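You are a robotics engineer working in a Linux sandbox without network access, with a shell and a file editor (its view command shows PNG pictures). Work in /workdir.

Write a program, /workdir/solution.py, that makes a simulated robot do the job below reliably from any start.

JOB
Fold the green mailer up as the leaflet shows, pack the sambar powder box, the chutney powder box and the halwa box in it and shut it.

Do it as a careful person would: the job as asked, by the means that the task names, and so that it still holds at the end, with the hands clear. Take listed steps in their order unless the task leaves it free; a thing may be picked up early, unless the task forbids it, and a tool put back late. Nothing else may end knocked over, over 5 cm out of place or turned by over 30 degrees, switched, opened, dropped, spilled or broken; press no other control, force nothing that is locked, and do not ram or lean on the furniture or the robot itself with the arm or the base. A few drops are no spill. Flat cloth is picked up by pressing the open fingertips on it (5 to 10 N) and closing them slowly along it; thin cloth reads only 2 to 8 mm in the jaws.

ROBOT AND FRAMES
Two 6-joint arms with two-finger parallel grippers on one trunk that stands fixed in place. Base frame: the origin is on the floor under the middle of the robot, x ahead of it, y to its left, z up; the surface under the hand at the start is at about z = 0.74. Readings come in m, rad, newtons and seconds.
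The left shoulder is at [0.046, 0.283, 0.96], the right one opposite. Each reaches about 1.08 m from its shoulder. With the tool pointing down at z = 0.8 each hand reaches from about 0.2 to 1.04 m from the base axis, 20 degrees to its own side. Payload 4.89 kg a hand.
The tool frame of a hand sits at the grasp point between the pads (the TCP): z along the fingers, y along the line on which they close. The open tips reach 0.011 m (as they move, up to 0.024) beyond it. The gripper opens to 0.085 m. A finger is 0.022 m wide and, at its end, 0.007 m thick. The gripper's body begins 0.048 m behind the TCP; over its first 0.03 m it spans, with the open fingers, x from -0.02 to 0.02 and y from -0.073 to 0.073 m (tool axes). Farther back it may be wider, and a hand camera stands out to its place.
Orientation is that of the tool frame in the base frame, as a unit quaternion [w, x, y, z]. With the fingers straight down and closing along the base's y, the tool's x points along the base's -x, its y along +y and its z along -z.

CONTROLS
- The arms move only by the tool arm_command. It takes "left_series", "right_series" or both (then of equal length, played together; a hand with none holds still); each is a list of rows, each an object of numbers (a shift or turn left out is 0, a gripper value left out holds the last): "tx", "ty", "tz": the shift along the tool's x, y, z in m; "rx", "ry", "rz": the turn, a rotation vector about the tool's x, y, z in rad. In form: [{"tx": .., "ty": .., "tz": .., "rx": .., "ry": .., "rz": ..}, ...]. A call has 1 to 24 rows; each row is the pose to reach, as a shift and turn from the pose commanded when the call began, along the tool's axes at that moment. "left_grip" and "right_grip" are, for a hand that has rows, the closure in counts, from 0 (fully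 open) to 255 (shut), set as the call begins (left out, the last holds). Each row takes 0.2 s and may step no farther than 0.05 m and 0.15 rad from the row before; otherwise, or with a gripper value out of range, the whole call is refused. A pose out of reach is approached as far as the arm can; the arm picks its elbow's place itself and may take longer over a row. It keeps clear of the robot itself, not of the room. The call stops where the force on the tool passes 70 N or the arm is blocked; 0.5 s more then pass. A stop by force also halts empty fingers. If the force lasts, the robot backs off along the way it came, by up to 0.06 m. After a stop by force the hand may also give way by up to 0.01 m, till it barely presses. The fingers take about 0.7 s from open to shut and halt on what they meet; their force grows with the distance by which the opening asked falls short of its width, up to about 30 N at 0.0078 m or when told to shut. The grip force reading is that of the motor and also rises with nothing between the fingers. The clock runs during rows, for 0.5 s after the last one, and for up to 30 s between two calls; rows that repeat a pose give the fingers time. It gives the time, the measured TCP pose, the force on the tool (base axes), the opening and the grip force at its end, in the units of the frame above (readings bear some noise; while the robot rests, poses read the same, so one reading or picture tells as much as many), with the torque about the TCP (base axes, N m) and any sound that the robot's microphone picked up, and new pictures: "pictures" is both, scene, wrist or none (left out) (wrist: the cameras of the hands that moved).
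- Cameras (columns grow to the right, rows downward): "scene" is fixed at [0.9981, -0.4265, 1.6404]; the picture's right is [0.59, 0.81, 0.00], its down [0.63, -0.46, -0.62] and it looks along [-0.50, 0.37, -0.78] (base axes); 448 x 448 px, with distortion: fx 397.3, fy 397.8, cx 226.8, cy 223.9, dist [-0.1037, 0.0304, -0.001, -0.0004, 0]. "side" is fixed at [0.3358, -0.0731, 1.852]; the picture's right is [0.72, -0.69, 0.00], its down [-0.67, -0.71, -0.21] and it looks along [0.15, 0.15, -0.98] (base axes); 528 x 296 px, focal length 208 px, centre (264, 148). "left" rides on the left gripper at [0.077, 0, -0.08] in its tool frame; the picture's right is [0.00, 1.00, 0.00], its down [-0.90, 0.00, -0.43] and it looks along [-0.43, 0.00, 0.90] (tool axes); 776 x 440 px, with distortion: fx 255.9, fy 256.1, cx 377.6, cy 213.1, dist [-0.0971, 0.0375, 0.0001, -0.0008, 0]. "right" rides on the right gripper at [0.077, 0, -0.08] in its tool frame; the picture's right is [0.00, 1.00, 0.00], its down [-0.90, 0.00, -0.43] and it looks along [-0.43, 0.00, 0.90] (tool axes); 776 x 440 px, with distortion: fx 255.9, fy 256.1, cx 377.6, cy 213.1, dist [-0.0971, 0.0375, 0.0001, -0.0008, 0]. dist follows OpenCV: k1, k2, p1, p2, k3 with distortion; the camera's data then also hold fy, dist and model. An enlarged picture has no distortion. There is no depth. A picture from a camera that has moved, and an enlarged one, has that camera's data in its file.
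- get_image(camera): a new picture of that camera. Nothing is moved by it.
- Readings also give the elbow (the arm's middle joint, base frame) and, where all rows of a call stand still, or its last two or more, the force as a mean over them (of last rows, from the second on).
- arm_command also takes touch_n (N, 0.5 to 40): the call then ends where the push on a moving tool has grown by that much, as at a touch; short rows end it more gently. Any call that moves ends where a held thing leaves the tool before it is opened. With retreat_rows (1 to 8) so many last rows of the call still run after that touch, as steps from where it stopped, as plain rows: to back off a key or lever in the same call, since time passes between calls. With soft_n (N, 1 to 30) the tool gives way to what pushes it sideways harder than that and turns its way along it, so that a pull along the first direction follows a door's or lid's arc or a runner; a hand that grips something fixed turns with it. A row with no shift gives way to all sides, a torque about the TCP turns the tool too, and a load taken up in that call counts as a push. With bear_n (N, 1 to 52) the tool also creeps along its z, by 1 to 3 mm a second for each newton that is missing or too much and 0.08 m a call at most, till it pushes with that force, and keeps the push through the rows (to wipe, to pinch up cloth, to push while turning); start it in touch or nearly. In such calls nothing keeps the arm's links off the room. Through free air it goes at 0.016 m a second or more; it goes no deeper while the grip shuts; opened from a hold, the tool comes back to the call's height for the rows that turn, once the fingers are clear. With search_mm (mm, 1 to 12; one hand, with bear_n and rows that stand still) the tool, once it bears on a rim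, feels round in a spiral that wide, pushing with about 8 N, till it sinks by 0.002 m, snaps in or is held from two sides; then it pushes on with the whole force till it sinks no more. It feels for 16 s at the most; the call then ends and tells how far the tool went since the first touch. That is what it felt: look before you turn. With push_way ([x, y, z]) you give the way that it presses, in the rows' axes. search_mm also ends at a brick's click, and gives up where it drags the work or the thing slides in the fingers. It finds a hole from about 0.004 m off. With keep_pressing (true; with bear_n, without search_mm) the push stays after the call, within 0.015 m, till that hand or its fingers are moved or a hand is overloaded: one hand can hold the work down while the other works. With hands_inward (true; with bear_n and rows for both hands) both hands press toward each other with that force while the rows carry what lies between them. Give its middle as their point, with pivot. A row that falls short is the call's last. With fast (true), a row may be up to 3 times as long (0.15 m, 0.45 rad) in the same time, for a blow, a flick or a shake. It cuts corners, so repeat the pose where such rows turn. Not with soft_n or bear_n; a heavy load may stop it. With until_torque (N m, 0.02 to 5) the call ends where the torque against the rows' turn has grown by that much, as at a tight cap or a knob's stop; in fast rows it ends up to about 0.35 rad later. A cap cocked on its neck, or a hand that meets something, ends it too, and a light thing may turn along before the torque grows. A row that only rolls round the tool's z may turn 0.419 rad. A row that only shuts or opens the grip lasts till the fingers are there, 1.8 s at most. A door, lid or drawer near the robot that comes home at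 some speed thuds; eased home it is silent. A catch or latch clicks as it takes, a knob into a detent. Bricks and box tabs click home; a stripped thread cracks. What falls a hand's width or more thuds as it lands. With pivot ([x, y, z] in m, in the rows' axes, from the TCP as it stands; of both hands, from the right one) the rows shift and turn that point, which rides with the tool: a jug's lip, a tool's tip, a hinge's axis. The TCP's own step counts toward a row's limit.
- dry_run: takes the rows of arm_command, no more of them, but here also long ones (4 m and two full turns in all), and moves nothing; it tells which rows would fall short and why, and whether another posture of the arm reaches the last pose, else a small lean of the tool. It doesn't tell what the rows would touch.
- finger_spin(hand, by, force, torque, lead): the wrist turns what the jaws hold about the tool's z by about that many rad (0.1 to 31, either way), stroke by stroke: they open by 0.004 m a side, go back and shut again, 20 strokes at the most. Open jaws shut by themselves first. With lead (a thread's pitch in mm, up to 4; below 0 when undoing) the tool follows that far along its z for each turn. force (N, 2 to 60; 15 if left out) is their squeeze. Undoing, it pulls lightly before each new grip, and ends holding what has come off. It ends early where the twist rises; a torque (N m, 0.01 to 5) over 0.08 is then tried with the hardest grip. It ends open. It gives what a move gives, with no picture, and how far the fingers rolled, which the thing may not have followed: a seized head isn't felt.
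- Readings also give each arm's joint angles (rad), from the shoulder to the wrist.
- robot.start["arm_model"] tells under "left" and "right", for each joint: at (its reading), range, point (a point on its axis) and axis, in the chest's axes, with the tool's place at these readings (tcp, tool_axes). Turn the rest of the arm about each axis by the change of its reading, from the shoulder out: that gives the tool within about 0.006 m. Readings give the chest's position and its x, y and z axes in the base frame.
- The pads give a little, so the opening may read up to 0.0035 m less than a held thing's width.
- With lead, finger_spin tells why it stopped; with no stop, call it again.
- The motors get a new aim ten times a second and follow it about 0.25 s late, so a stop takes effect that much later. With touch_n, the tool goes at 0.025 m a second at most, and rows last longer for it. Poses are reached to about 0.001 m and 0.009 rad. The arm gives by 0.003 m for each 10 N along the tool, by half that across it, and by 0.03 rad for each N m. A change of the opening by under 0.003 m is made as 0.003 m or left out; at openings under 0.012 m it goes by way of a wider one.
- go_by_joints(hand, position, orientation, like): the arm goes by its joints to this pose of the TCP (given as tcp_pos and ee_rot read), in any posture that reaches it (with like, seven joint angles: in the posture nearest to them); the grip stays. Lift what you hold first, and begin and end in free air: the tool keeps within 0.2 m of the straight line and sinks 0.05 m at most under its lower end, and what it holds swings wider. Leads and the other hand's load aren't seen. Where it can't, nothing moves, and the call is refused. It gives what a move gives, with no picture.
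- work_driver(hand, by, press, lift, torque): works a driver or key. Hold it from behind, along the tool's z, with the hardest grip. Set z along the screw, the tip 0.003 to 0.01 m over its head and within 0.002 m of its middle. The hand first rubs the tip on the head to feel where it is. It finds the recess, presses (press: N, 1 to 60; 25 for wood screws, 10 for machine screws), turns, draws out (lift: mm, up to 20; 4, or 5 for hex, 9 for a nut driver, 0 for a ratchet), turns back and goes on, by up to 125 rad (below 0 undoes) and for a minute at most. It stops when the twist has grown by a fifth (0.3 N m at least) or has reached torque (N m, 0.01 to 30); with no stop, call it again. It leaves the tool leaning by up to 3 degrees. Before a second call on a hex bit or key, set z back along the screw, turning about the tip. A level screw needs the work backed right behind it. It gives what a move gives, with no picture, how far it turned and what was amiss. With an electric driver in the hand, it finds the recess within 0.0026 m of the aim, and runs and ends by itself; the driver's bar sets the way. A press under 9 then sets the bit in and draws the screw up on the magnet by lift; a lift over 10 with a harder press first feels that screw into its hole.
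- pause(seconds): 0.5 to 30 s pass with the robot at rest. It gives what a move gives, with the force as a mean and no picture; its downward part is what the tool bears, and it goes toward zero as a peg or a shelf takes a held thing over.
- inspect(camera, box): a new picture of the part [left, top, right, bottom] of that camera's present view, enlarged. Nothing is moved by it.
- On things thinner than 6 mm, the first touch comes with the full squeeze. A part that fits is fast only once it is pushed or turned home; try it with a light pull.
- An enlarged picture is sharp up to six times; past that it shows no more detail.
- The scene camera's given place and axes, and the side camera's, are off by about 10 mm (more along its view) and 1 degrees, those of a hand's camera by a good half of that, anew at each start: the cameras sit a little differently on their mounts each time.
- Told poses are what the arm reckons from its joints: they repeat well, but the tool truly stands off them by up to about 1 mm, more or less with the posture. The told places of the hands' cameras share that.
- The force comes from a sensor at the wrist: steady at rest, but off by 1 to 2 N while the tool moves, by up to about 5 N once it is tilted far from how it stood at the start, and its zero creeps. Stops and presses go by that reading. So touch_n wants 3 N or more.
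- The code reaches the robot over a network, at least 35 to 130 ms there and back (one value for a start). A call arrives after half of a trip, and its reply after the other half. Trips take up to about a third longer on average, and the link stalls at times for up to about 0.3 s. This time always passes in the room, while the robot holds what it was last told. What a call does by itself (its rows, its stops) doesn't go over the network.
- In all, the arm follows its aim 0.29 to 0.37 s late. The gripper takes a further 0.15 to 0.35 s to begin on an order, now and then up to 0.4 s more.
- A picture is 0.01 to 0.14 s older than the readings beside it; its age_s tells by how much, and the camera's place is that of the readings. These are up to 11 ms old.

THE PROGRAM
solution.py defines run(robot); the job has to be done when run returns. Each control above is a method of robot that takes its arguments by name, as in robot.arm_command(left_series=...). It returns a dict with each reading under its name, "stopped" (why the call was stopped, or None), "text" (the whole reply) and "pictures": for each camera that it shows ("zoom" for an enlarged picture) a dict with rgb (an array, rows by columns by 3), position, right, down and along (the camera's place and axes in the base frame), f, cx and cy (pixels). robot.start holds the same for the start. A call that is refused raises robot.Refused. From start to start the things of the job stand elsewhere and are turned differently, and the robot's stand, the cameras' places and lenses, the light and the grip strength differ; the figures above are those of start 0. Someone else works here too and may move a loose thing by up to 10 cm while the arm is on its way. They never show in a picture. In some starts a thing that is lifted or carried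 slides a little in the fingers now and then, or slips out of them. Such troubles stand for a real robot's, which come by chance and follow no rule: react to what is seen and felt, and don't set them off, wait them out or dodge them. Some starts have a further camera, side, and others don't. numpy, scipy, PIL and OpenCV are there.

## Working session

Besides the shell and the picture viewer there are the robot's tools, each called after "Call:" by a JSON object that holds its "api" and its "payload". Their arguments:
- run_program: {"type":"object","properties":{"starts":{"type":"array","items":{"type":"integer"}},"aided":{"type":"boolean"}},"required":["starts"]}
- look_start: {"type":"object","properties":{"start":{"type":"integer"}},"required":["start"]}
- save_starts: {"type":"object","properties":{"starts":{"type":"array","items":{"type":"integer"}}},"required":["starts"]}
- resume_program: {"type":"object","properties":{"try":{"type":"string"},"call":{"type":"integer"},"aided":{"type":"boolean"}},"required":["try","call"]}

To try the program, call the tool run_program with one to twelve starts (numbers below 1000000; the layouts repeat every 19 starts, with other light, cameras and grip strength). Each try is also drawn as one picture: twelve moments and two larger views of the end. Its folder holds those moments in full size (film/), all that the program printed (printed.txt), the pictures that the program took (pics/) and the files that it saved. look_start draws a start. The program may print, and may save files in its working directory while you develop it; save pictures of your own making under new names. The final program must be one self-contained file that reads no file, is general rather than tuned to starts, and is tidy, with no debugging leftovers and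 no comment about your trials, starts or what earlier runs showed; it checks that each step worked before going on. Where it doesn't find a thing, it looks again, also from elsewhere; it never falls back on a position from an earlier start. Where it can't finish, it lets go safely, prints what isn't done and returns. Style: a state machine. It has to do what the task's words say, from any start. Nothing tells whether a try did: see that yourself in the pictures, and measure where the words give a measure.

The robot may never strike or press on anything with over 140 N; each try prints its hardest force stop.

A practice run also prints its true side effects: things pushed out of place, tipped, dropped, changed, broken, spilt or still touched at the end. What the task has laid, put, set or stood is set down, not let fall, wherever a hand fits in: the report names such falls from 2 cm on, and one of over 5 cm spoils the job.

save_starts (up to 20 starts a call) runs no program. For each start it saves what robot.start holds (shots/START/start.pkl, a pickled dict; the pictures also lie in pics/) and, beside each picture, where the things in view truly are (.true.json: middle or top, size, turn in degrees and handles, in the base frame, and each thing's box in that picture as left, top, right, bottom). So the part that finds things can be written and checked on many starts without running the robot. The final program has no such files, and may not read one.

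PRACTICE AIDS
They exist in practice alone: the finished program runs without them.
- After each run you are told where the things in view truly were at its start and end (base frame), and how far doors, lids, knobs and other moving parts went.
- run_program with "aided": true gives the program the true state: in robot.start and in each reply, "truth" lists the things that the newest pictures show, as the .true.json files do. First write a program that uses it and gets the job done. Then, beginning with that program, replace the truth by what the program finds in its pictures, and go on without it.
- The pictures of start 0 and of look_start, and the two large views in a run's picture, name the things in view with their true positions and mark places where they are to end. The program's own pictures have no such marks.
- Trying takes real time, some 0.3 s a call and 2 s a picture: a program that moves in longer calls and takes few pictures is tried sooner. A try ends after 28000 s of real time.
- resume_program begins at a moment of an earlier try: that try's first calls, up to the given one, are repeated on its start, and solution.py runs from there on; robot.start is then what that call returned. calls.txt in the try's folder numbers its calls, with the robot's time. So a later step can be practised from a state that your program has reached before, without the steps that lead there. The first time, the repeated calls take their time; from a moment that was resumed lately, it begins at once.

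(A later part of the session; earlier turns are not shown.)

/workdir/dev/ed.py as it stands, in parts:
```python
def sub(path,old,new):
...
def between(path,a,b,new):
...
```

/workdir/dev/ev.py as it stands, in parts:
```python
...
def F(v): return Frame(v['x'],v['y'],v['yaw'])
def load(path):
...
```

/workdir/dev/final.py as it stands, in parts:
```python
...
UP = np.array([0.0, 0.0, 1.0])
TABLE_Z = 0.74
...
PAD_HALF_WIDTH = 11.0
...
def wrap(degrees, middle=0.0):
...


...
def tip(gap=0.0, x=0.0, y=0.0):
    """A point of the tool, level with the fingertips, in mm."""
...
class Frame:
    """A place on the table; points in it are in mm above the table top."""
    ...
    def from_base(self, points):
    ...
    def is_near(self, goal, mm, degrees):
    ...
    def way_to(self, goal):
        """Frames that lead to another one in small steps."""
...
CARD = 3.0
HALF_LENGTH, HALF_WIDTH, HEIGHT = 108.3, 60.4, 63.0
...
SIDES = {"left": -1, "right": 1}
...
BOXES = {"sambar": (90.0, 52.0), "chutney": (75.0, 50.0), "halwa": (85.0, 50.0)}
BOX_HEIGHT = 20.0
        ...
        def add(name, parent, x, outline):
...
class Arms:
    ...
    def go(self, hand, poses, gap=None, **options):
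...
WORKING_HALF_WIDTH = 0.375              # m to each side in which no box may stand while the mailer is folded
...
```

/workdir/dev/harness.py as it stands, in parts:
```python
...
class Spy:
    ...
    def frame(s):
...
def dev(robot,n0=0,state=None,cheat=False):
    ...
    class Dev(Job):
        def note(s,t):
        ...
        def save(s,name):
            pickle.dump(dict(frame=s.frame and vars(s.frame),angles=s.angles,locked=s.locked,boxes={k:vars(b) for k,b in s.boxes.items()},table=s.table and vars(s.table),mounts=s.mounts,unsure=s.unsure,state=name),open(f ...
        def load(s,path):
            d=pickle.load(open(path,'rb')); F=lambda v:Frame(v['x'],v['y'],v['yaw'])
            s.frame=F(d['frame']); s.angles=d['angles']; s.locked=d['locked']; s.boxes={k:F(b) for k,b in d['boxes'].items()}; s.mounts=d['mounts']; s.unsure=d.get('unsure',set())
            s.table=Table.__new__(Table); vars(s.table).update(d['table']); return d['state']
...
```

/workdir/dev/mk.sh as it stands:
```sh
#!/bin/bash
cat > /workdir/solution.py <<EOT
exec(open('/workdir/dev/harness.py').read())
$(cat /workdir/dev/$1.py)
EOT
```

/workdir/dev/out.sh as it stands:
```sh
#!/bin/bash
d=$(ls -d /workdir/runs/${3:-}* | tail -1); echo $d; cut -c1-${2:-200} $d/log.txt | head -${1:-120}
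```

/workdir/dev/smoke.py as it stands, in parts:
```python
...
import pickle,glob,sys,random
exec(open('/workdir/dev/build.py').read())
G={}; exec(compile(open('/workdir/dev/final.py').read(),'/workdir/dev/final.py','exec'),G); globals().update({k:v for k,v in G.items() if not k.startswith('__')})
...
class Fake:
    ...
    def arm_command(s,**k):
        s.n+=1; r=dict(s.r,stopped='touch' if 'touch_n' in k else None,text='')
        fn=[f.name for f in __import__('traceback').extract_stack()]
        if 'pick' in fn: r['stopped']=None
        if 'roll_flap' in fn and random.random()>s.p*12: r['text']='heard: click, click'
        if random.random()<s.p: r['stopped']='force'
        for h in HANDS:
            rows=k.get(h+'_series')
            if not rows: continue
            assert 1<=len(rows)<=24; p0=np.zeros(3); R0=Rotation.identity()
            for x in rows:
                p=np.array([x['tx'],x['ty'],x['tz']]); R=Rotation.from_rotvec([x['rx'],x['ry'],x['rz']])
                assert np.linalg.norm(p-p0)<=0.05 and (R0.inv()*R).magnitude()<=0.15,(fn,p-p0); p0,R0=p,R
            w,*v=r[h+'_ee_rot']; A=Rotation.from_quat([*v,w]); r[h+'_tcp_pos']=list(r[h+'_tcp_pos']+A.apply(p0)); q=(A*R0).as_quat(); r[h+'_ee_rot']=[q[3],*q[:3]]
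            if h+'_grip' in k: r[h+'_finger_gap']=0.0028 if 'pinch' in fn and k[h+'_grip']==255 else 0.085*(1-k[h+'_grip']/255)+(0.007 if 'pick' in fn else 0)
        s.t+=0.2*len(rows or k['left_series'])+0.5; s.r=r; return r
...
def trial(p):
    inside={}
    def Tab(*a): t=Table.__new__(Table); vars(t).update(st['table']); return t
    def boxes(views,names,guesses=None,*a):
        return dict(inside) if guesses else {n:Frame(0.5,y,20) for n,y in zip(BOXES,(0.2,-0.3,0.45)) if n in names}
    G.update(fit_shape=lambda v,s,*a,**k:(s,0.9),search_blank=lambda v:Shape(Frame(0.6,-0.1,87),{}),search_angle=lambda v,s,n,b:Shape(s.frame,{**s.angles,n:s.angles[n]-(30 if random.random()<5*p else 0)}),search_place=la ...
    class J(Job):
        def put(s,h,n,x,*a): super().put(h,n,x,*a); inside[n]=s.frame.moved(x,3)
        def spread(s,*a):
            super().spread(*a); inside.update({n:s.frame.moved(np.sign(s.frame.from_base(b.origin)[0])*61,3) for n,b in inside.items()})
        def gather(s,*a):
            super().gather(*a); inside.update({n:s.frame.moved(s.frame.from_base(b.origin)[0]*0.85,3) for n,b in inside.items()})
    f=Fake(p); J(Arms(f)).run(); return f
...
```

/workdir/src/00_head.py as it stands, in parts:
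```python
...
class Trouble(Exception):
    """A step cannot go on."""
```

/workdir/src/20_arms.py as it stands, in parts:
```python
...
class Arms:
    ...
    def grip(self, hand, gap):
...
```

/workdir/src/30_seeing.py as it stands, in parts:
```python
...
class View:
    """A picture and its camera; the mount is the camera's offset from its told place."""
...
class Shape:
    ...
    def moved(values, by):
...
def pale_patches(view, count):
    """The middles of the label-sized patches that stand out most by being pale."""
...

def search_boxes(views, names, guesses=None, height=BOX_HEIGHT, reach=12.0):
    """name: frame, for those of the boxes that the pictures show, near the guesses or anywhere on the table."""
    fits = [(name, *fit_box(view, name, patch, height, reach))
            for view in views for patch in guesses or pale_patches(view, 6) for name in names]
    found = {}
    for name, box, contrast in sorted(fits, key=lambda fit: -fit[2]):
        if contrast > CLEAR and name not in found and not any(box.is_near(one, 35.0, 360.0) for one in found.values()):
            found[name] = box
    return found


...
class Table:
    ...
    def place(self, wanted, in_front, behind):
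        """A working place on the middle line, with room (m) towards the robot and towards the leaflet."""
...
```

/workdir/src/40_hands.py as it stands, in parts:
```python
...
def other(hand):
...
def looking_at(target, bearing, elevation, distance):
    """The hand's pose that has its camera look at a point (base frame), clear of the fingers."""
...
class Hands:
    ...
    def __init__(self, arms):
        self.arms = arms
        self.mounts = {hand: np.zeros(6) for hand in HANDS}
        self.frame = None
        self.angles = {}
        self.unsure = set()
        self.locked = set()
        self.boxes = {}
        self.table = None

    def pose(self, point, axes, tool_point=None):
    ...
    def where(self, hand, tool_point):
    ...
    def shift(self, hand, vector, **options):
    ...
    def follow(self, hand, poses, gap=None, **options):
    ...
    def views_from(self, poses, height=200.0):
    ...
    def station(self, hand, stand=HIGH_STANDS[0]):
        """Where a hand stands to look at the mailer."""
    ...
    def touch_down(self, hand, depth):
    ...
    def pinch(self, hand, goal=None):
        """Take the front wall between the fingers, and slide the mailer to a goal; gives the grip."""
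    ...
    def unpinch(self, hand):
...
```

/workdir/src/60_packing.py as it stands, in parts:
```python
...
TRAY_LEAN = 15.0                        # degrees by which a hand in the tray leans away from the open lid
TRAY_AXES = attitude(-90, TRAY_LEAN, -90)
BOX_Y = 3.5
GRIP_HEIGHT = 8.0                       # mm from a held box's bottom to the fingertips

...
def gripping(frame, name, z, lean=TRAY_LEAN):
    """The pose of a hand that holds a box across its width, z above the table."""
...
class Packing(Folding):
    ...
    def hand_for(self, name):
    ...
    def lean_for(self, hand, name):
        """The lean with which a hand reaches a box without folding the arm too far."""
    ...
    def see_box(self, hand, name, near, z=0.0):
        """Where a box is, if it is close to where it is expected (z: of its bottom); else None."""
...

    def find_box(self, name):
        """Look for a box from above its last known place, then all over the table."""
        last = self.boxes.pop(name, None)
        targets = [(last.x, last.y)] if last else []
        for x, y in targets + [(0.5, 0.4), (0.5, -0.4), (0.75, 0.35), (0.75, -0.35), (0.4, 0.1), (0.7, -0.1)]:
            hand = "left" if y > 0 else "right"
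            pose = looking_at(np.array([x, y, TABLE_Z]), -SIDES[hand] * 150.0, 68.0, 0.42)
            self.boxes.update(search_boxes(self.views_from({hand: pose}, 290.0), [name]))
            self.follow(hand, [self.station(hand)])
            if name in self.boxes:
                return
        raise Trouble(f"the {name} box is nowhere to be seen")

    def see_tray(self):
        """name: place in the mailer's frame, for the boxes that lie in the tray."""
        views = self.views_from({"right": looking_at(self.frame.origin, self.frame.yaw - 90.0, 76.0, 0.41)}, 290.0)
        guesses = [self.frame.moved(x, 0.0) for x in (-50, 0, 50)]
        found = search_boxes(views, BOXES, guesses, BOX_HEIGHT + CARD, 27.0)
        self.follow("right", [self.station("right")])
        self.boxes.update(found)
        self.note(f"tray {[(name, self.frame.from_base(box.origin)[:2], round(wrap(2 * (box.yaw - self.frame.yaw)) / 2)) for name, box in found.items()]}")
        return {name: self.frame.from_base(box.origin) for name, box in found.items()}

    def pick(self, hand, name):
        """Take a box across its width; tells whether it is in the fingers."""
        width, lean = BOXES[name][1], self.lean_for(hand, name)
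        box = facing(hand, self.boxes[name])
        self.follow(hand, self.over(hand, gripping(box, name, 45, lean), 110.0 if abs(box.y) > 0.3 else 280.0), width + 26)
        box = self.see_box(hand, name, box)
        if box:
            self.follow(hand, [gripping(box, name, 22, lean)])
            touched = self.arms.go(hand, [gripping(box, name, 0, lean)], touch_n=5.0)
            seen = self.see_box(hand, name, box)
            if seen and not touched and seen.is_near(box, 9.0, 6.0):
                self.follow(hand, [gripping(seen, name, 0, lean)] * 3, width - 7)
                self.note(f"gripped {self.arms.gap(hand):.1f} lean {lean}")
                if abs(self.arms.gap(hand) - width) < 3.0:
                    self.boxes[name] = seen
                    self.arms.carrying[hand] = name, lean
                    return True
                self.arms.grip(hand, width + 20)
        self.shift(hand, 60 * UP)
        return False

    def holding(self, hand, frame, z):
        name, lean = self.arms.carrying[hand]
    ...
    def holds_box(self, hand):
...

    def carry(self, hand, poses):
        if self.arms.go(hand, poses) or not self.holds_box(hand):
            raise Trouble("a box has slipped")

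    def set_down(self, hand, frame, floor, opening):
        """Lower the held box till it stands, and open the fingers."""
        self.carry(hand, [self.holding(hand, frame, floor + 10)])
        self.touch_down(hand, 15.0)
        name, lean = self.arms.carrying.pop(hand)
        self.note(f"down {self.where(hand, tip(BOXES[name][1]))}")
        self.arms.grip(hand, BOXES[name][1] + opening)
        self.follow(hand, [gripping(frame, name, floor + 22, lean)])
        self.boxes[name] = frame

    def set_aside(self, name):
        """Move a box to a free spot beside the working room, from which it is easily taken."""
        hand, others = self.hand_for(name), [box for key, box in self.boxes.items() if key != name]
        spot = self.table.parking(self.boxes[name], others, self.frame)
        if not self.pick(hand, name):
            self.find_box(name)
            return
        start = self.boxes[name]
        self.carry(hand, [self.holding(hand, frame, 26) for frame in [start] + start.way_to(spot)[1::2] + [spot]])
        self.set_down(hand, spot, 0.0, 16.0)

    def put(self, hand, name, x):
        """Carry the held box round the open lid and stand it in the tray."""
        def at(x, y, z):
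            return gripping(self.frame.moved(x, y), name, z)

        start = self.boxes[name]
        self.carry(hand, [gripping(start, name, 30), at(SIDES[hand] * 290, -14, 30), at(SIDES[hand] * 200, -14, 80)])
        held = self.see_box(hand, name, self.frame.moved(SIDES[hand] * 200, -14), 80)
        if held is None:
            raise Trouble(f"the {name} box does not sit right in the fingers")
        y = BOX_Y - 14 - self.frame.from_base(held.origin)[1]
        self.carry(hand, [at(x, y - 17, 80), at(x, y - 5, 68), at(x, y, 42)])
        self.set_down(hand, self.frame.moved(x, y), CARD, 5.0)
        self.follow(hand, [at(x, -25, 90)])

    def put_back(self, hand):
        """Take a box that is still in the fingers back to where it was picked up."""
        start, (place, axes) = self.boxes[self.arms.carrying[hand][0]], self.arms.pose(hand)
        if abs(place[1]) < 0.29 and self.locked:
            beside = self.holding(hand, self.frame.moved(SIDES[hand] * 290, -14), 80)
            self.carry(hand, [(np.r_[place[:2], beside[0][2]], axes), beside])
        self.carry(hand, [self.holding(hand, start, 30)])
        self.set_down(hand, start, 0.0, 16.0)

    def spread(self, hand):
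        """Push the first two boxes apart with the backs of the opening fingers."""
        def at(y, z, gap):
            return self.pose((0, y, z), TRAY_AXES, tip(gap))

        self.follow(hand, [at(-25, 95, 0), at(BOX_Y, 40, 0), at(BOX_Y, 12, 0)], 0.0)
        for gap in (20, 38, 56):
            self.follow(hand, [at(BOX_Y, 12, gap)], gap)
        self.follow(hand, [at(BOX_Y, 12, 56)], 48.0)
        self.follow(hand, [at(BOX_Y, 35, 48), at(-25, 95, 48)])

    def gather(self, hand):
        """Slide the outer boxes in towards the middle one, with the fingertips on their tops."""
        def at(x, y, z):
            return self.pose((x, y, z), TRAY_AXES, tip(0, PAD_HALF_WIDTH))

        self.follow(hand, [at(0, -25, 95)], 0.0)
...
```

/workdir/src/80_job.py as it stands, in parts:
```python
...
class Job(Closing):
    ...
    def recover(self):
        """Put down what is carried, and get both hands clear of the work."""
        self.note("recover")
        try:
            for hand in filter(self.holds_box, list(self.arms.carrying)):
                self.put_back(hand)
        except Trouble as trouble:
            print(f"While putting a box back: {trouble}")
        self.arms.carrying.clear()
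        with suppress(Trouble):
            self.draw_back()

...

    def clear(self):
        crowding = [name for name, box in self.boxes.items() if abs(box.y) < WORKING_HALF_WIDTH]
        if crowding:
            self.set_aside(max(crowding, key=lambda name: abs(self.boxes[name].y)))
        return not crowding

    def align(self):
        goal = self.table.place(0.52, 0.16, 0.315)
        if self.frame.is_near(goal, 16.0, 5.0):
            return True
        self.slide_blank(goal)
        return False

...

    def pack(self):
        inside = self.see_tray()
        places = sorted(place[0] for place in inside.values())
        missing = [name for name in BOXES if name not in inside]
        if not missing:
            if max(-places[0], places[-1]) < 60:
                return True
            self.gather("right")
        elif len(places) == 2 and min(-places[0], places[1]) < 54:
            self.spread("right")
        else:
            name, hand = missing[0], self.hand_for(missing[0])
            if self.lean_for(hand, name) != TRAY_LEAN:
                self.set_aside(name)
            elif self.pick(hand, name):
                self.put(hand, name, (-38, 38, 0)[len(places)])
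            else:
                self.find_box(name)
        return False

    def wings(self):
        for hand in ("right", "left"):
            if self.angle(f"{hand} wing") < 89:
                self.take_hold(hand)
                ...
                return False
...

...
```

Call:
{"api": "resume_program", "payload": {"try": "runs/046_start6", "call": 365, "aided": true}}

```text
start 6: the program ran to its end; ended at 657 s after 22 calls; force stops 2, the hardest at 70 N; side effects: none; picture: runs/047_start6/film.png
truly, at the start (base frame, m): green mailer middle [0.487, 0.069, 0.741], turned -173.0 degrees; sambar powder box middle [0.415, 0.257, 0.75], turned 151.0 degrees; green mailer inside top [0.488, 0.065, 0.743], turned -173.0 degrees; chutney powder box middle [0.417, 0.399, 0.75], turned -63.0 degrees; halwa box middle [0.337, -0.437, 0.75], turned 161.0 degrees; green mailer left lid wing middle [0.628, -0.099, 0.741], turned to 0.0 degrees (shut 90.0, open 0.0); leaflet middle [0.83, -0.115, 0.873], turned -91.0 degrees; green mailer tuck flap middle [0.518, -0.198, 0.741], turned to -0.0 degrees (shut 90.0, open 0.0); green mailer lid middle [0.508, -0.112, 0.741], turned to -0.0 degrees (shut 90.0, open 0.0); green mailer left back ear middle [0.629, -0.006, 0.741], turned to 0.0 degrees (shut 90.0, open 0.0); green mailer back wall middle [0.498, -0.022, 0.741], turned to -0.0 degrees (shut 90.0, open 0.0); green mailer left outer wall middle [0.626, 0.085, 0.741], turned to -0.0 degrees (shut 90.0, open 0.0); green mailer right lid wing middle [0.388, -0.127, 0.741], turned to 0.0 degrees (shut 90.0, open 0.0); green mailer left wall top middle [0.661, 0.089, 0.741], turned to 0.0 degrees (shut 90.0, open 0.0); green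 mailer left front ear middle [0.608, 0.174, 0.741], turned to -0.0 degrees (shut 90.0, open 0.0); green mailer left inner wall middle [0.695, 0.093, 0.741], turned to 0.0 degrees (shut 90.0, open 0.0)
truly, at the end (base frame, m): green mailer middle [0.475, -0.001, 0.741], turned -90.0 degrees; sambar powder box middle [0.478, 0.065, 0.753], turned 179.0 degrees; green mailer inside top [0.479, -0.001, 0.743], turned -90.0 degrees; chutney powder box middle [0.479, -0.061, 0.753], turned 2.0 degrees; halwa box middle [0.337, -0.437, 0.75], turned 161.0 degrees; green mailer right wall top middle [0.474, -0.106, 0.805], turned to 80.2 degrees (shut 90.0, open 0.0); green mailer right inner wall middle [0.474, -0.103, 0.775], turned to 99.1 degrees (shut 90.0, open 0.0); green mailer lid middle [0.53, -0.002, 0.863], turned to 6.5 degrees (shut 90.0, open 0.0); green mailer right outer wall middle [0.474, -0.11, 0.773], turned to 89.6 degrees (shut 90.0, open 0.0); green mailer back wall middle [0.536, -0.002, 0.773], turned to 89.4 degrees (shut 90.0, open 0.0); green mailer right back ear middle [0.508, -0.106, 0.772], turned to 89.5 degrees (shut 90.0, open 0.0); green mailer right front ear middle [0.441, -0.106, 0.772], turned to 89.5 degrees (shut 90.0, open 0.0); green mailer front wall middle [0.414, -0.001, 0.773], turned to 89.6 degrees (shut 90.0, open 0.0); green mailer right lid wing middle [0.529, -0.122, 0.864], turned to 0.2 degrees (shut 90.0, open 0.0); green mailer tuck flap middle [0.51, -0.001, 0.946], turned to 23.6 degrees (shut 90.0, open 0.0); green mailer left wall top middle [0.476, 0.104, 0.804], turned to 94.5 degrees (shut 90.0, open 0.0)
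truly, parts that move: green mailer left lid wing turns from 90 (shut) to 0 (open) degrees: 0 at the start, 0 to 0.4 on the way, 0.3 at the end; green mailer tuck flap turns from 90 (shut) to 0 (open) degrees: -0 at the start, -0 to 53.4 on the way, 23.6 at the end; green mailer lid turns from 90 (shut) to 0 (open) degrees: -0 at the start, -0 to 18.5 on the way, 6.5 at the end; green mailer left back ear turns from 90 (shut) to 0 (open) degrees: 0 at the start, -20.6 to 153.5 on the way, 89.5 at the end; green mailer back wall turns from 90 (shut) to 0 (open) degrees: -0 at the start, -0 to 145.2 on the way, 89.4 at the end; green mailer left outer wall turns from 90 (shut) to 0 (open) degrees: -0 at the start, -0.1 to 90.4 on the way, 89.6 at the end; green mailer right lid wing turns from 90 (shut) to 0 (open) degrees: 0 at the start, 0 to 0.3 on the way, 0.2 at the end; green mailer left wall top turns from 90 (shut) to 0 (open) degrees: 0 at the start, -0.4 to 99.5 on the way, 94.5 at the end
```

```bash
cd /workdir && bash dev/out.sh 40 170
```

```text
/workdir/runs/047_start6
[367] above at [  0.5 -25.2  94.9] | L[-0.1 -0.4  1. ] R[-0.7  1.   0.5] | d[-0.8 -0.3] 0.0 t0 | back=89 front=90 LI=85 LT=94 lid=6 RI=99 RO=90 RT=80 tuck=24
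    sambar [-67.4   2.5  13. ] -1 t0 chutney [66.5  4.6 13. ] 2 t0 halwa [ 438.7 -133.3   10. ] -19 t0
[369] near at [-57.    3.9  30. ] | L[-0.1 -0.5  0.8] R[-0.7  0.4 -0.2] | d[-0.8 -0.3] 0.1 t0 | back=89 front=90 LI=85 LO=90 LT=94 lid=6 RI=99 tuck=24
    sambar [-67.4   2.5  13. ] -1 t0 chutney [66.5  4.6 13. ] 2 t0 halwa [ 438.7 -133.3   10. ] -19 t0
[371] touch at [-58.7   3.9  22.4] | L[-0.2 -0.1  1.2] R[-0.3  0.6  0.8] | d[-1. -0.] 0.0 t0 | back=89 front=90 LI=85 LO=90 LT=94 lid=6 RI=99 RT=80
    sambar [-67.4   2.5  13. ] -1 t0 chutney [65.5  5.6 13. ] 2 t0 halwa [ 438.7 -133.3   10. ] -19 t0
[373] 54 at [-55.1   2.6  22.5] | L[ 0.  -0.3  1. ] R[-2.3 -1.   7.1] | d[-0.1 -0. ] 0.1 t0 | back=89 front=90 LI=85 LO=90 LT=94 lid=6 RI=99 RT=80
    sambar [-66.4   2.5  13. ] -1 t0 chutney [66.5  5.6 13. ] 2 t0 halwa [ 438.7 -133.3   10. ] -19 t0
[376] 43 at [-43.5   3.5  22.6] | L[0.1 0.1 1.1] R[-3.6 -0.   4.7] | d[2.  0.7] 0.2 t0 | back=89 front=90 LI=85 LO=90 LT=94 lid=6 RI=99 RT=80
    sambar [-64.5   3.5  13. ] -1 t1 chutney [69.5  5.6 13. ] 2 t0 halwa [ 438.7 -133.3   10. ] -19 t0
[379] near at [57.3  4.1 29.9] | L[-0.2 -0.1  0.5] R[-0.4  1.2 -0.1] | d[2.1 0.8] 0.1 t0 | back=89 front=90 LI=85 LT=94 lid=6 RI=99 RO=90 RT=80
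    sambar [-63.5   3.5  13. ] -1 t0 chutney [69.5  5.6 13. ] 2 t0 halwa [ 438.7 -133.3   10. ] -19 t0
[381] touch at [57.9  4.1 22.3] | L[-0.3 -0.2  1.3] R[-1.1  1.5  1. ] | d[2.1 0.8] 0.1 t0 | back=89 front=90 LI=85 LT=94 lid=6 RI=99 RO=90 RT=80
    sambar [-63.5   3.5  13. ] -1 t0 chutney [69.5  5.6 13. ] 2 t0 halwa [ 438.7 -133.3   10. ] -19 t0
[383] 54 at [53.6  3.7 22.5] | L[-0.1  0.2  1.2] R[1.3 0.2 4.1] | d[2.  0.8] 0.1 t0 | back=89 front=90 LI=85 LT=94 lid=6 RI=99 RO=90 RT=80
    sambar [-63.5   3.5  13. ] -1 t0 chutney [65.5  5.6 13. ] 2 t0 halwa [ 438.7 -133.3   10. ] -19 t0
[386] 43 at [43.6  3.4 22.3] | L[-0.1  0.1  1.1] R[ 2.  -1.3  5.6] | d[1.8 1. ] 0.1 t0 | back=89 front=90 LI=85 LT=94 lid=6 RI=99 RO=90 RT=80
    sambar [-64.5   3.5  13. ] -1 t0 chutney [61.5  5.6 13. ] 2 t0 halwa [ 438.7 -133.3   10. ] -19 t0
```

```bash
cd /workdir && cat > /tmp/p2.py <<'EOF'
import sys; sys.path.insert(0,'/workdir/dev')
from ed import *
P='src/60_packing.py'
sub(P,'''BOX_Y = 3.5
GRIP_HEIGHT = 8.0  ''','''BOX_Y, CROSSING_Y = 3.5, -6.0           # mm; where the boxes lie, and where they pass the open lid
GRIP_HEIGHT = 10.0 ''')
between(P,'    def find_box','    def pick','''    def find_box(self, name):
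        """Look for a box from above its last known place, then all over the table."""
        self.astray.add(name)
        last = [(self.boxes[name].x, self.boxes[name].y)] if name in self.boxes else []
        for x, y in last + [(0.5, 0.4), (0.5, -0.4), (0.75, 0.35), (0.75, -0.35), (0.4, 0.1), (0.7, -0.1)]:
            hand = "left" if y > 0 else "right"
            pose = looking_at(np.array([x, y, TABLE_Z]), -SIDES[hand] * 150.0, 68.0, 0.42)
            self.take_note(search_boxes(self.views_from({hand: pose}, 290.0), BOXES), [name])
            self.follow(hand, [self.station(hand)])
            if name not in self.astray:
                return
        raise Trouble(f"the {name} box is nowhere to be seen")

    def take_note(self, found, names):
        for name in found.keys() & names:
            self.boxes[name] = found[name]
            self.astray.discard(name)

    def in_tray(self):
        """name: place along the tray, for the boxes that were last known to be in it."""
        places = {name: self.frame.from_base(box.origin) for name, box in self.boxes.items()}
        return {name: x for name, (x, y, _) in places.items() if abs(x) < HALF_LENGTH and abs(y) < HALF_WIDTH}

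    def see_tray(self):
        """Look into the tray for the boxes that may be there."""
        names = self.astray | self.in_tray().keys()
        if names:
            views = self.views_from({"right": looking_at(self.frame.origin, self.frame.yaw - 90.0, 76.0, 0.41)}, 290.0)
            guesses = [self.frame.moved(x, 0.0) for x in (-50, 0, 50)]
            self.take_note(search_boxes(views, names, guesses, BOX_HEIGHT + CARD, 27.0), names)
            self.follow("right", [self.station("right")])
            self.note(f"tray {[(name, self.frame.from_base(self.boxes[name].origin)[:2], round(wrap(2 * (self.boxes[name].yaw - self.frame.yaw)) / 2)) for name in names]} {self.astray}")

''')
sub(P,'take_note','locate')
between(P,'    def carry','    def set_aside','''    def carry(self, hand, poses):
        if self.arms.go(hand, poses) or not self.holds_box(hand):
            raise Trouble(f"the {self.arms.carrying[hand][0]} box is no longer held")

    def set_down(self, hand, frame, height, opening):
        """Lower the held box from a height till it or the fingertips meet something, and open the fingers."""
        self.carry(hand, [self.holding(hand, frame, height)])
        self.touch_down(hand, height + 5.0)
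        name, lean = self.arms.carrying.pop(hand)
        self.note(f"down {self.where(hand, tip(BOXES[name][1]))}")
        self.arms.grip(hand, BOXES[name][1] + opening)
        self.follow(hand, [gripping(frame, name, height + 14, lean)])
        self.boxes[name] = frame
        self.astray.add(name)

''')
sub(P,'self.set_down(hand, spot, 0.0, 16.0)','self.set_down(hand, spot, 10.0, 16.0)')
between(P,'    def put(self','NOTHING' and None,'''    def put(self, hand, name, x):
        """Carry the held box past the open lid and lay it in the tray."""
        def at(x, y, z):
            return gripping(self.frame.moved(x, y), name, z)

        beside = SIDES[hand] * 200.0
        self.carry(hand, [gripping(self.boxes[name], name, 30), at(1.4 * beside, CROSSING_Y, 30), at(beside, CROSSING_Y, 30)])
        held = self.see_box(hand, name, self.frame.moved(beside, CROSSING_Y), 30)
        if held is None:
            raise Trouble(f"the {name} box does not sit right in the fingers")
        off = self.frame.from_base(held.origin)[1] - CROSSING_Y
        self.carry(hand, [at(0.9 * beside, CROSSING_Y - off, 78), at(x, CROSSING_Y - off, 78), at(x, BOX_Y - off, 50)])
        self.set_down(hand, self.frame.moved(x, BOX_Y - off), 30.0, 5.0)
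        self.follow(hand, [at(x, -25, 90)])

    def put_back(self, hand):
        """Take a box that is still in the fingers back to where it was picked up."""
        start, (place, axes) = self.boxes[self.arms.carrying[hand][0]], self.arms.pose(hand)
        if abs(place[1]) < 0.29 and self.locked:
            beside = self.holding(hand, self.frame.moved(SIDES[hand] * 280, CROSSING_Y), 78)
            self.carry(hand, [(np.r_[place[:2], beside[0][2]], axes), beside])
        self.carry(hand, [self.holding(hand, start, 30)])
        self.set_down(hand, start, 10.0, 16.0)

    def spread(self, hand, x):
        """Go down between the boxes at x, and clear the middle of the tray with the backs of the fingers."""
        def at(x, y, z, gap):
            return self.pose((x, y, z), TRAY_AXES, tip(gap))

        self.follow(hand, [at(x, -25, 95, 0), at(x, BOX_Y, 40, 0), at(x, BOX_Y, 30, 0)], 0.0)
        self.follow(hand, [at(x, BOX_Y, 12, 0), at(0, BOX_Y, 12, 0)], touch_n=12.0)
        for gap in (18, 35):
            self.follow(hand, [at(0, BOX_Y, 12, gap)], gap)
        self.follow(hand, [at(0, BOX_Y, 12, 35)], 27.0)
        self.follow(hand, [at(0, BOX_Y, 35, 27), at(0, -25, 95, 27)])

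    def gather(self, hand, side):
        """Slide the box at one end away from the wall, with the fingertips on its top."""
        def at(x, y, z):
            return self.pose((side * x, y, z), TRAY_AXES, tip(0, PAD_HALF_WIDTH))

        self.follow(hand, [at(30, -25, 95), at(54, BOX_Y, 55)], 0.0)
        self.follow(hand, [at(58, BOX_Y, 50)])
        self.touch_down(hand, 32.0)
        level = self.where(hand, tip(0, PAD_HALF_WIDTH))[2] - 1.5
        self.arms.loaded[hand] = True
        self.follow(hand, [at(x, BOX_Y, level) for x in (58, 54, 50, 46, 43, 43)])
        self.arms.loaded[hand] = False
        self.follow(hand, [at(43, BOX_Y, 55), at(20, -25, 95)])
''')
sub('src/40_hands.py','''        self.boxes = {}
''','''        self.boxes = {}
        self.astray = set()
''')
J='src/80_job.py'
sub(J,'''        self.arms.carrying.clear()
''','''        self.astray.update(name for name, _ in self.arms.carrying.values())
        self.arms.carrying.clear()
''')
between(J,'    def clear(self)','    def align','''    def clear(self):
        for name in sorted(self.astray):
            self.find_box(name)
        crowding = [name for name, box in self.boxes.items() if abs(box.y) < WORKING_HALF_WIDTH]
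        if crowding:
            self.set_aside(max(crowding, key=lambda name: abs(self.boxes[name].y)))
        return not crowding

''')
between(J,'    def pack(self)','    def wings','''    def pack(self):
        self.see_tray()
        for name in sorted(self.astray):
            self.find_box(name)
        inside = self.in_tray()
        places, missing = sorted(inside.values()), [name for name in BOXES if name not in inside]
        if not missing:
            farthest = max(places, key=abs)
            if abs(farthest) < 62:
                return True
            self.gather("right", np.sign(farthest))
        elif len(places) == 1 and abs(places[0]) < 33:
            self.spread("right", places[0] - np.copysign(44.0, places[0]))
        elif len(places) == 2 and min(-places[0], places[1]) < 52.5 and places[1] - places[0] > 66:
            self.spread("right", np.mean(places))
        else:
            self.fetch(missing[0], 0.0 if len(places) == 2 else np.copysign(38.0, -sum(places, 1.0)))
        return False

''')
sub(P,'''    def put_back(self, hand):''','''    def fetch(self, name, x):
        """Take a box to a place in the tray, or first see to it that it can be taken."""
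        hand = self.hand_for(name)
        if self.boxes[name].is_near(self.frame, 190.0, 360.0):
            self.pinch(other(hand), self.frame.moved(-SIDES[hand] * 60.0, 0.0))
            self.unpinch(other(hand))
        elif self.lean_for(hand, name) != TRAY_LEAN:
            self.set_aside(name)
        elif self.pick(hand, name):
            self.put(hand, name, x)

    def put_back(self, hand):''')
sub(P,'''        if not self.pick(hand, name):
            self.find_box(name)
            return
        start = self.boxes[name]
        self.carry(hand, [self.holding(hand, frame, 26) for frame in [start] + start.way_to(spot)[1::2] + [spot]])
        self.set_down(hand, spot, 10.0, 16.0)
''','''        if self.pick(hand, name):
            start = self.boxes[name]
            self.carry(hand, [self.holding(hand, frame, 26) for frame in [start] + start.way_to(spot)[1::2] + [spot]])
            self.set_down(hand, spot, 10.0, 16.0)
''')
sub(P,'''        self.shift(hand, 60 * UP)
        return False
''','''        self.shift(hand, 60 * UP)
        self.astray.add(name)
        return False
''')
sub('dev/harness.py',"unsure=s.unsure,state=name","unsure=s.unsure,astray=s.astray,state=name")
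sub('dev/harness.py',"s.unsure=d.get('unsure',set())","s.unsure=d.get('unsure',set()); s.astray=d.get('astray',set())")
sub('dev/smoke.py',"""        return dict(inside) if guesses else {n:Frame(0.5,y,20) for n,y in zip(BOXES,(0.2,-0.3,0.45)) if n in names}""","""        return dict(inside) if guesses else {**{n:Frame(0.5,y,20) for n,y in zip(BOXES,(0.2,-0.3,0.45)) if n in names},**parked,**inside}""")
sub('dev/smoke.py',"    inside={}\n","    inside={}; parked={}\n")
sub('dev/smoke.py',"        def spread(s,*a):","        def set_aside(s,n): super().set_aside(n); parked[n]=s.boxes[n]\n        def spread(s,*a):")
sub('dev/smoke.py',"[0])*61,3)","[0])*random.choice((55,66)),3)")
EOF
python /tmp/p2.py && python dev/smoke.py && sed -n 1,12p src/60_packing.py
```

```text
1552 lines; longest 132
While packing the boxes: a move was stopped (touch)
While packing the boxes: a move was stopped (touch)
While packing the boxes: a move was stopped (touch)
While packing the boxes: a move was stopped (touch)
While packing the boxes: a move was stopped (touch)
While packing the boxes: a move was stopped (touch)
While packing the boxes: a move was stopped (touch)
While packing the boxes: a move was stopped (touch)
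While packing the boxes: a move was stopped (touch)
While packing the boxes: a move was stopped (touch)
While packing the boxes: a move was stopped (touch)
While packing the boxes: a move was stopped (touch)
While packing the boxes: a move was stopped (touch)
While packing the boxes: a move was stopped (touch)
While packing the boxes: a move was stopped (touch)
While packing the boxes: a move was stopped (touch)
Not done: packing the boxes, folding the lid's wings, shutting the lid
501 calls 665 s
Not done: packing the boxes, folding the lid's wings, shutti | Not done: packing the boxes, folding the lid's wings, shutti | Not done: packing the boxes, folding the lid's wings, shutti | Not done: packing the boxes, folding the lid's wings, shutti | Not done: packing the boxes, folding the lid's wings, shutti | Not done: packing the boxes, folding the lid's wings, shutti | # ---------------------------------------------------------------- packing

TRAY_LEAN = 15.0                        # degrees by which a hand in the tray leans away from the open lid
TRAY_AXES = attitude(-90, TRAY_LEAN, -90)
BOX_Y, CROSSING_Y = 3.5, -6.0           # mm; where the boxes lie, and where they pass the open lid
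GRIP_HEIGHT = 10.0                      # mm from a held box's bottom to the fingertips


def facing(hand, box):
    """Of a box's two frames, the one that the wrist reaches more easily."""
    return Frame(box.x, box.y, wrap(2 * box.yaw, 2 * (ROLL_MIDDLE[hand] - 90)) / 2)
```

```bash
cd /workdir && cat > /tmp/p3.py <<'EOF'
import sys; sys.path.insert(0,'/workdir/dev')
from ed import *
sub('dev/smoke.py',"if 'pick' in fn: r","if {'pick','spread','lower_lid'}&set(fn): r")
sub('src/30_seeing.py','guesses=None, height=BOX_HEIGHT, reach=12.0','guesses=None, heights=(BOX_HEIGHT,), reach=12.0')
sub('src/30_seeing.py','pale_patches(view, 6) for name in names]','pale_patches(view, 6) for name in names for height in heights]')
sub('src/60_packing.py','''            self.locate(search_boxes(views, names, guesses, BOX_HEIGHT + CARD, 27.0), names)
''','''            heights = CARD + BOX_HEIGHT * np.array([1.0, 1.5, 2.0])
            self.locate(search_boxes(views, names, guesses, heights, 27.0), names)
''')
EOF
python /tmp/p3.py && python dev/smoke.py && cat > /tmp/e3.py <<'EOF'
exec(open('/workdir/dev/ev.py').read())
import re
for run in ('045_start0','046_start1','046_start5','046_start6'):
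    for l in open(f'/workdir/runs/{run}/log.txt'):
        m=re.match(r'\[(\d+)\] tray \[\(',l)
        if not m: continue
        p=f'/workdir/runs/{run}/box{int(m[1])-1:03d}.pkl'
        d=pickle.load(open(p,'rb')); h,pc=d['pics'][0]; v=View(pc,d['mounts'][h]); fr=F(d['frame']); t0=time.time()
        g=[fr.moved(x,0) for x in (-50,0,50)]
        f=search_boxes([v],BOXES,g,(23,33,43),27.0)
        T={n:t for n in BOXES for k,t in d['T'].items() if k.startswith(n)}
        print(run,m[1],f'{time.time()-t0:.1f}s',*[f"{n[:3]} {fr.from_base(b.origin)[:2].round()} e{(fr.from_base(b.origin)-fr.from_base(T[n]['centre']))[:2].round() if n in T else '??'}" for n,b in f.items()])
EOF
python /tmp/e3.py
```

```text
1553 lines; longest 132
The mailer is folded, packed and shut.
427 calls 610 s
The mailer is folded, packed and shut. | The mailer is folded, packed and shut. | The mailer is folded, packed and shut. | The mailer is folded, packed and shut. | The mailer is folded, packed and shut. | The mailer is folded, packed and shut. | 045_start0 279 2.2s sam [-37.   4.] e[ 1. -0.]
045_start0 304 2.2s sam [-37.   4.] e[1. 0.] chu [38.  1.] e[ 1. -0.]
045_start0 318 2.1s sam [-66.   3.] e[ 1. -0.] chu [65. -3.] e[-1. -4.]
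045_start0 343 2.2s hal [0. 5.] e[ 0. -1.] sam [-68.   3.] e[ 0. -1.] chu [67. -2.] e[-2. -3.]
045_start0 361 2.2s hal [0. 3.] e[ 1. -0.] sam [-54.   2.] e[1. 0.] chu [61. -4.] e[-1. -3.]
045_start0 379 2.2s hal [3. 6.] e[ 1. -0.] sam [-47.   4.] e[ 2. -1.] chu [53. -0.] e[-0. -2.]
046_start1 263 2.2s sam [-38.   1.] e[ 0. -0.]
046_start1 288 2.2s chu [37.  2.] e[-0. -1.] sam [-38.   1.] e[ 0. -0.]
046_start1 302 2.1s sam [-68.   1.] e[-1. -0.] chu [66.  2.] e[-1. -0.]
046_start1 327 2.1s hal [-0.  9.] e[0. 0.] sam [-68.   0.] e[ 0. -0.] chu [67.  2.] e[-1.  0.]
046_start1 345 2.1s hal [-0.  9.] e[0. 1.] chu [54.  2.] e[-1. -1.] sam [-56.   1.] e[-0. -0.]
046_start5 272 2.1s sam [-39.   6.] e[-1. -1.]
046_start5 297 2.1s chu [36.  5.] e[-2. -0.] sam [-40.   6.] e[-1. -1.]
046_start5 311 2.1s sam [-69.   8.] e[-2. -0.] chu [64.  6.] e[-2. -0.]
046_start5 336 2.1s hal [-3.  0.] e[-2. -0.] sam [-69.   7.] e[-2. -0.] chu [64.  5.] e[-2. -1.]
046_start5 354 2.1s hal [-2.  1.] e[-2. -0.] chu [51.  7.] e[-1. -0.] sam [-56.   6.] e[-2. -0.]
046_start6 330 2.1s sam [-38.   4.] e[0. 1.]
046_start6 355 2.2s sam [-38.   3.] e[1. 1.] chu [39.  5.] e[1. 1.]
046_start6 369 2.1s sam [-67.   3.] e[1. 1.] chu [65.  3.] e[-2. -1.]
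046_start6 387 2.2s sam [-66.   3.] e[ 1. -0.] chu [67.  6.] e[0. 0.]
046_start6 405 2.3s sam [-65.   3.] e[1. 0.] chu [62.  3.] e[-1. -2.]
046_start6 423 2.2s sam [-65.   2.] e[1. 1.] chu [58.  3.] e[-1. -3.]
046_start6 447 2.2s sam [-65.  -0.] e[1. 1.] chu [59.  1.] e[-1. -2.]
046_start6 468 2.2s sam [-65.   0.] e[1. 1.] chu [60.  4.] e[0. 0.]
046_start6 493 2.4s hal [0. 2.] e[0. 1.] sam [-65.  -0.] e[1. 1.] chu [60.  1.] e[-2. -3.]
046_start6 511 2.4s hal [0. 2.] e[1. 1.] chu [52.  1.] e[-1. -2.] sam [-52.  -1.] e[2. 1.]
```

```bash
cd /workdir && bash dev/mk.sh t4
```

```text
(no output)
```

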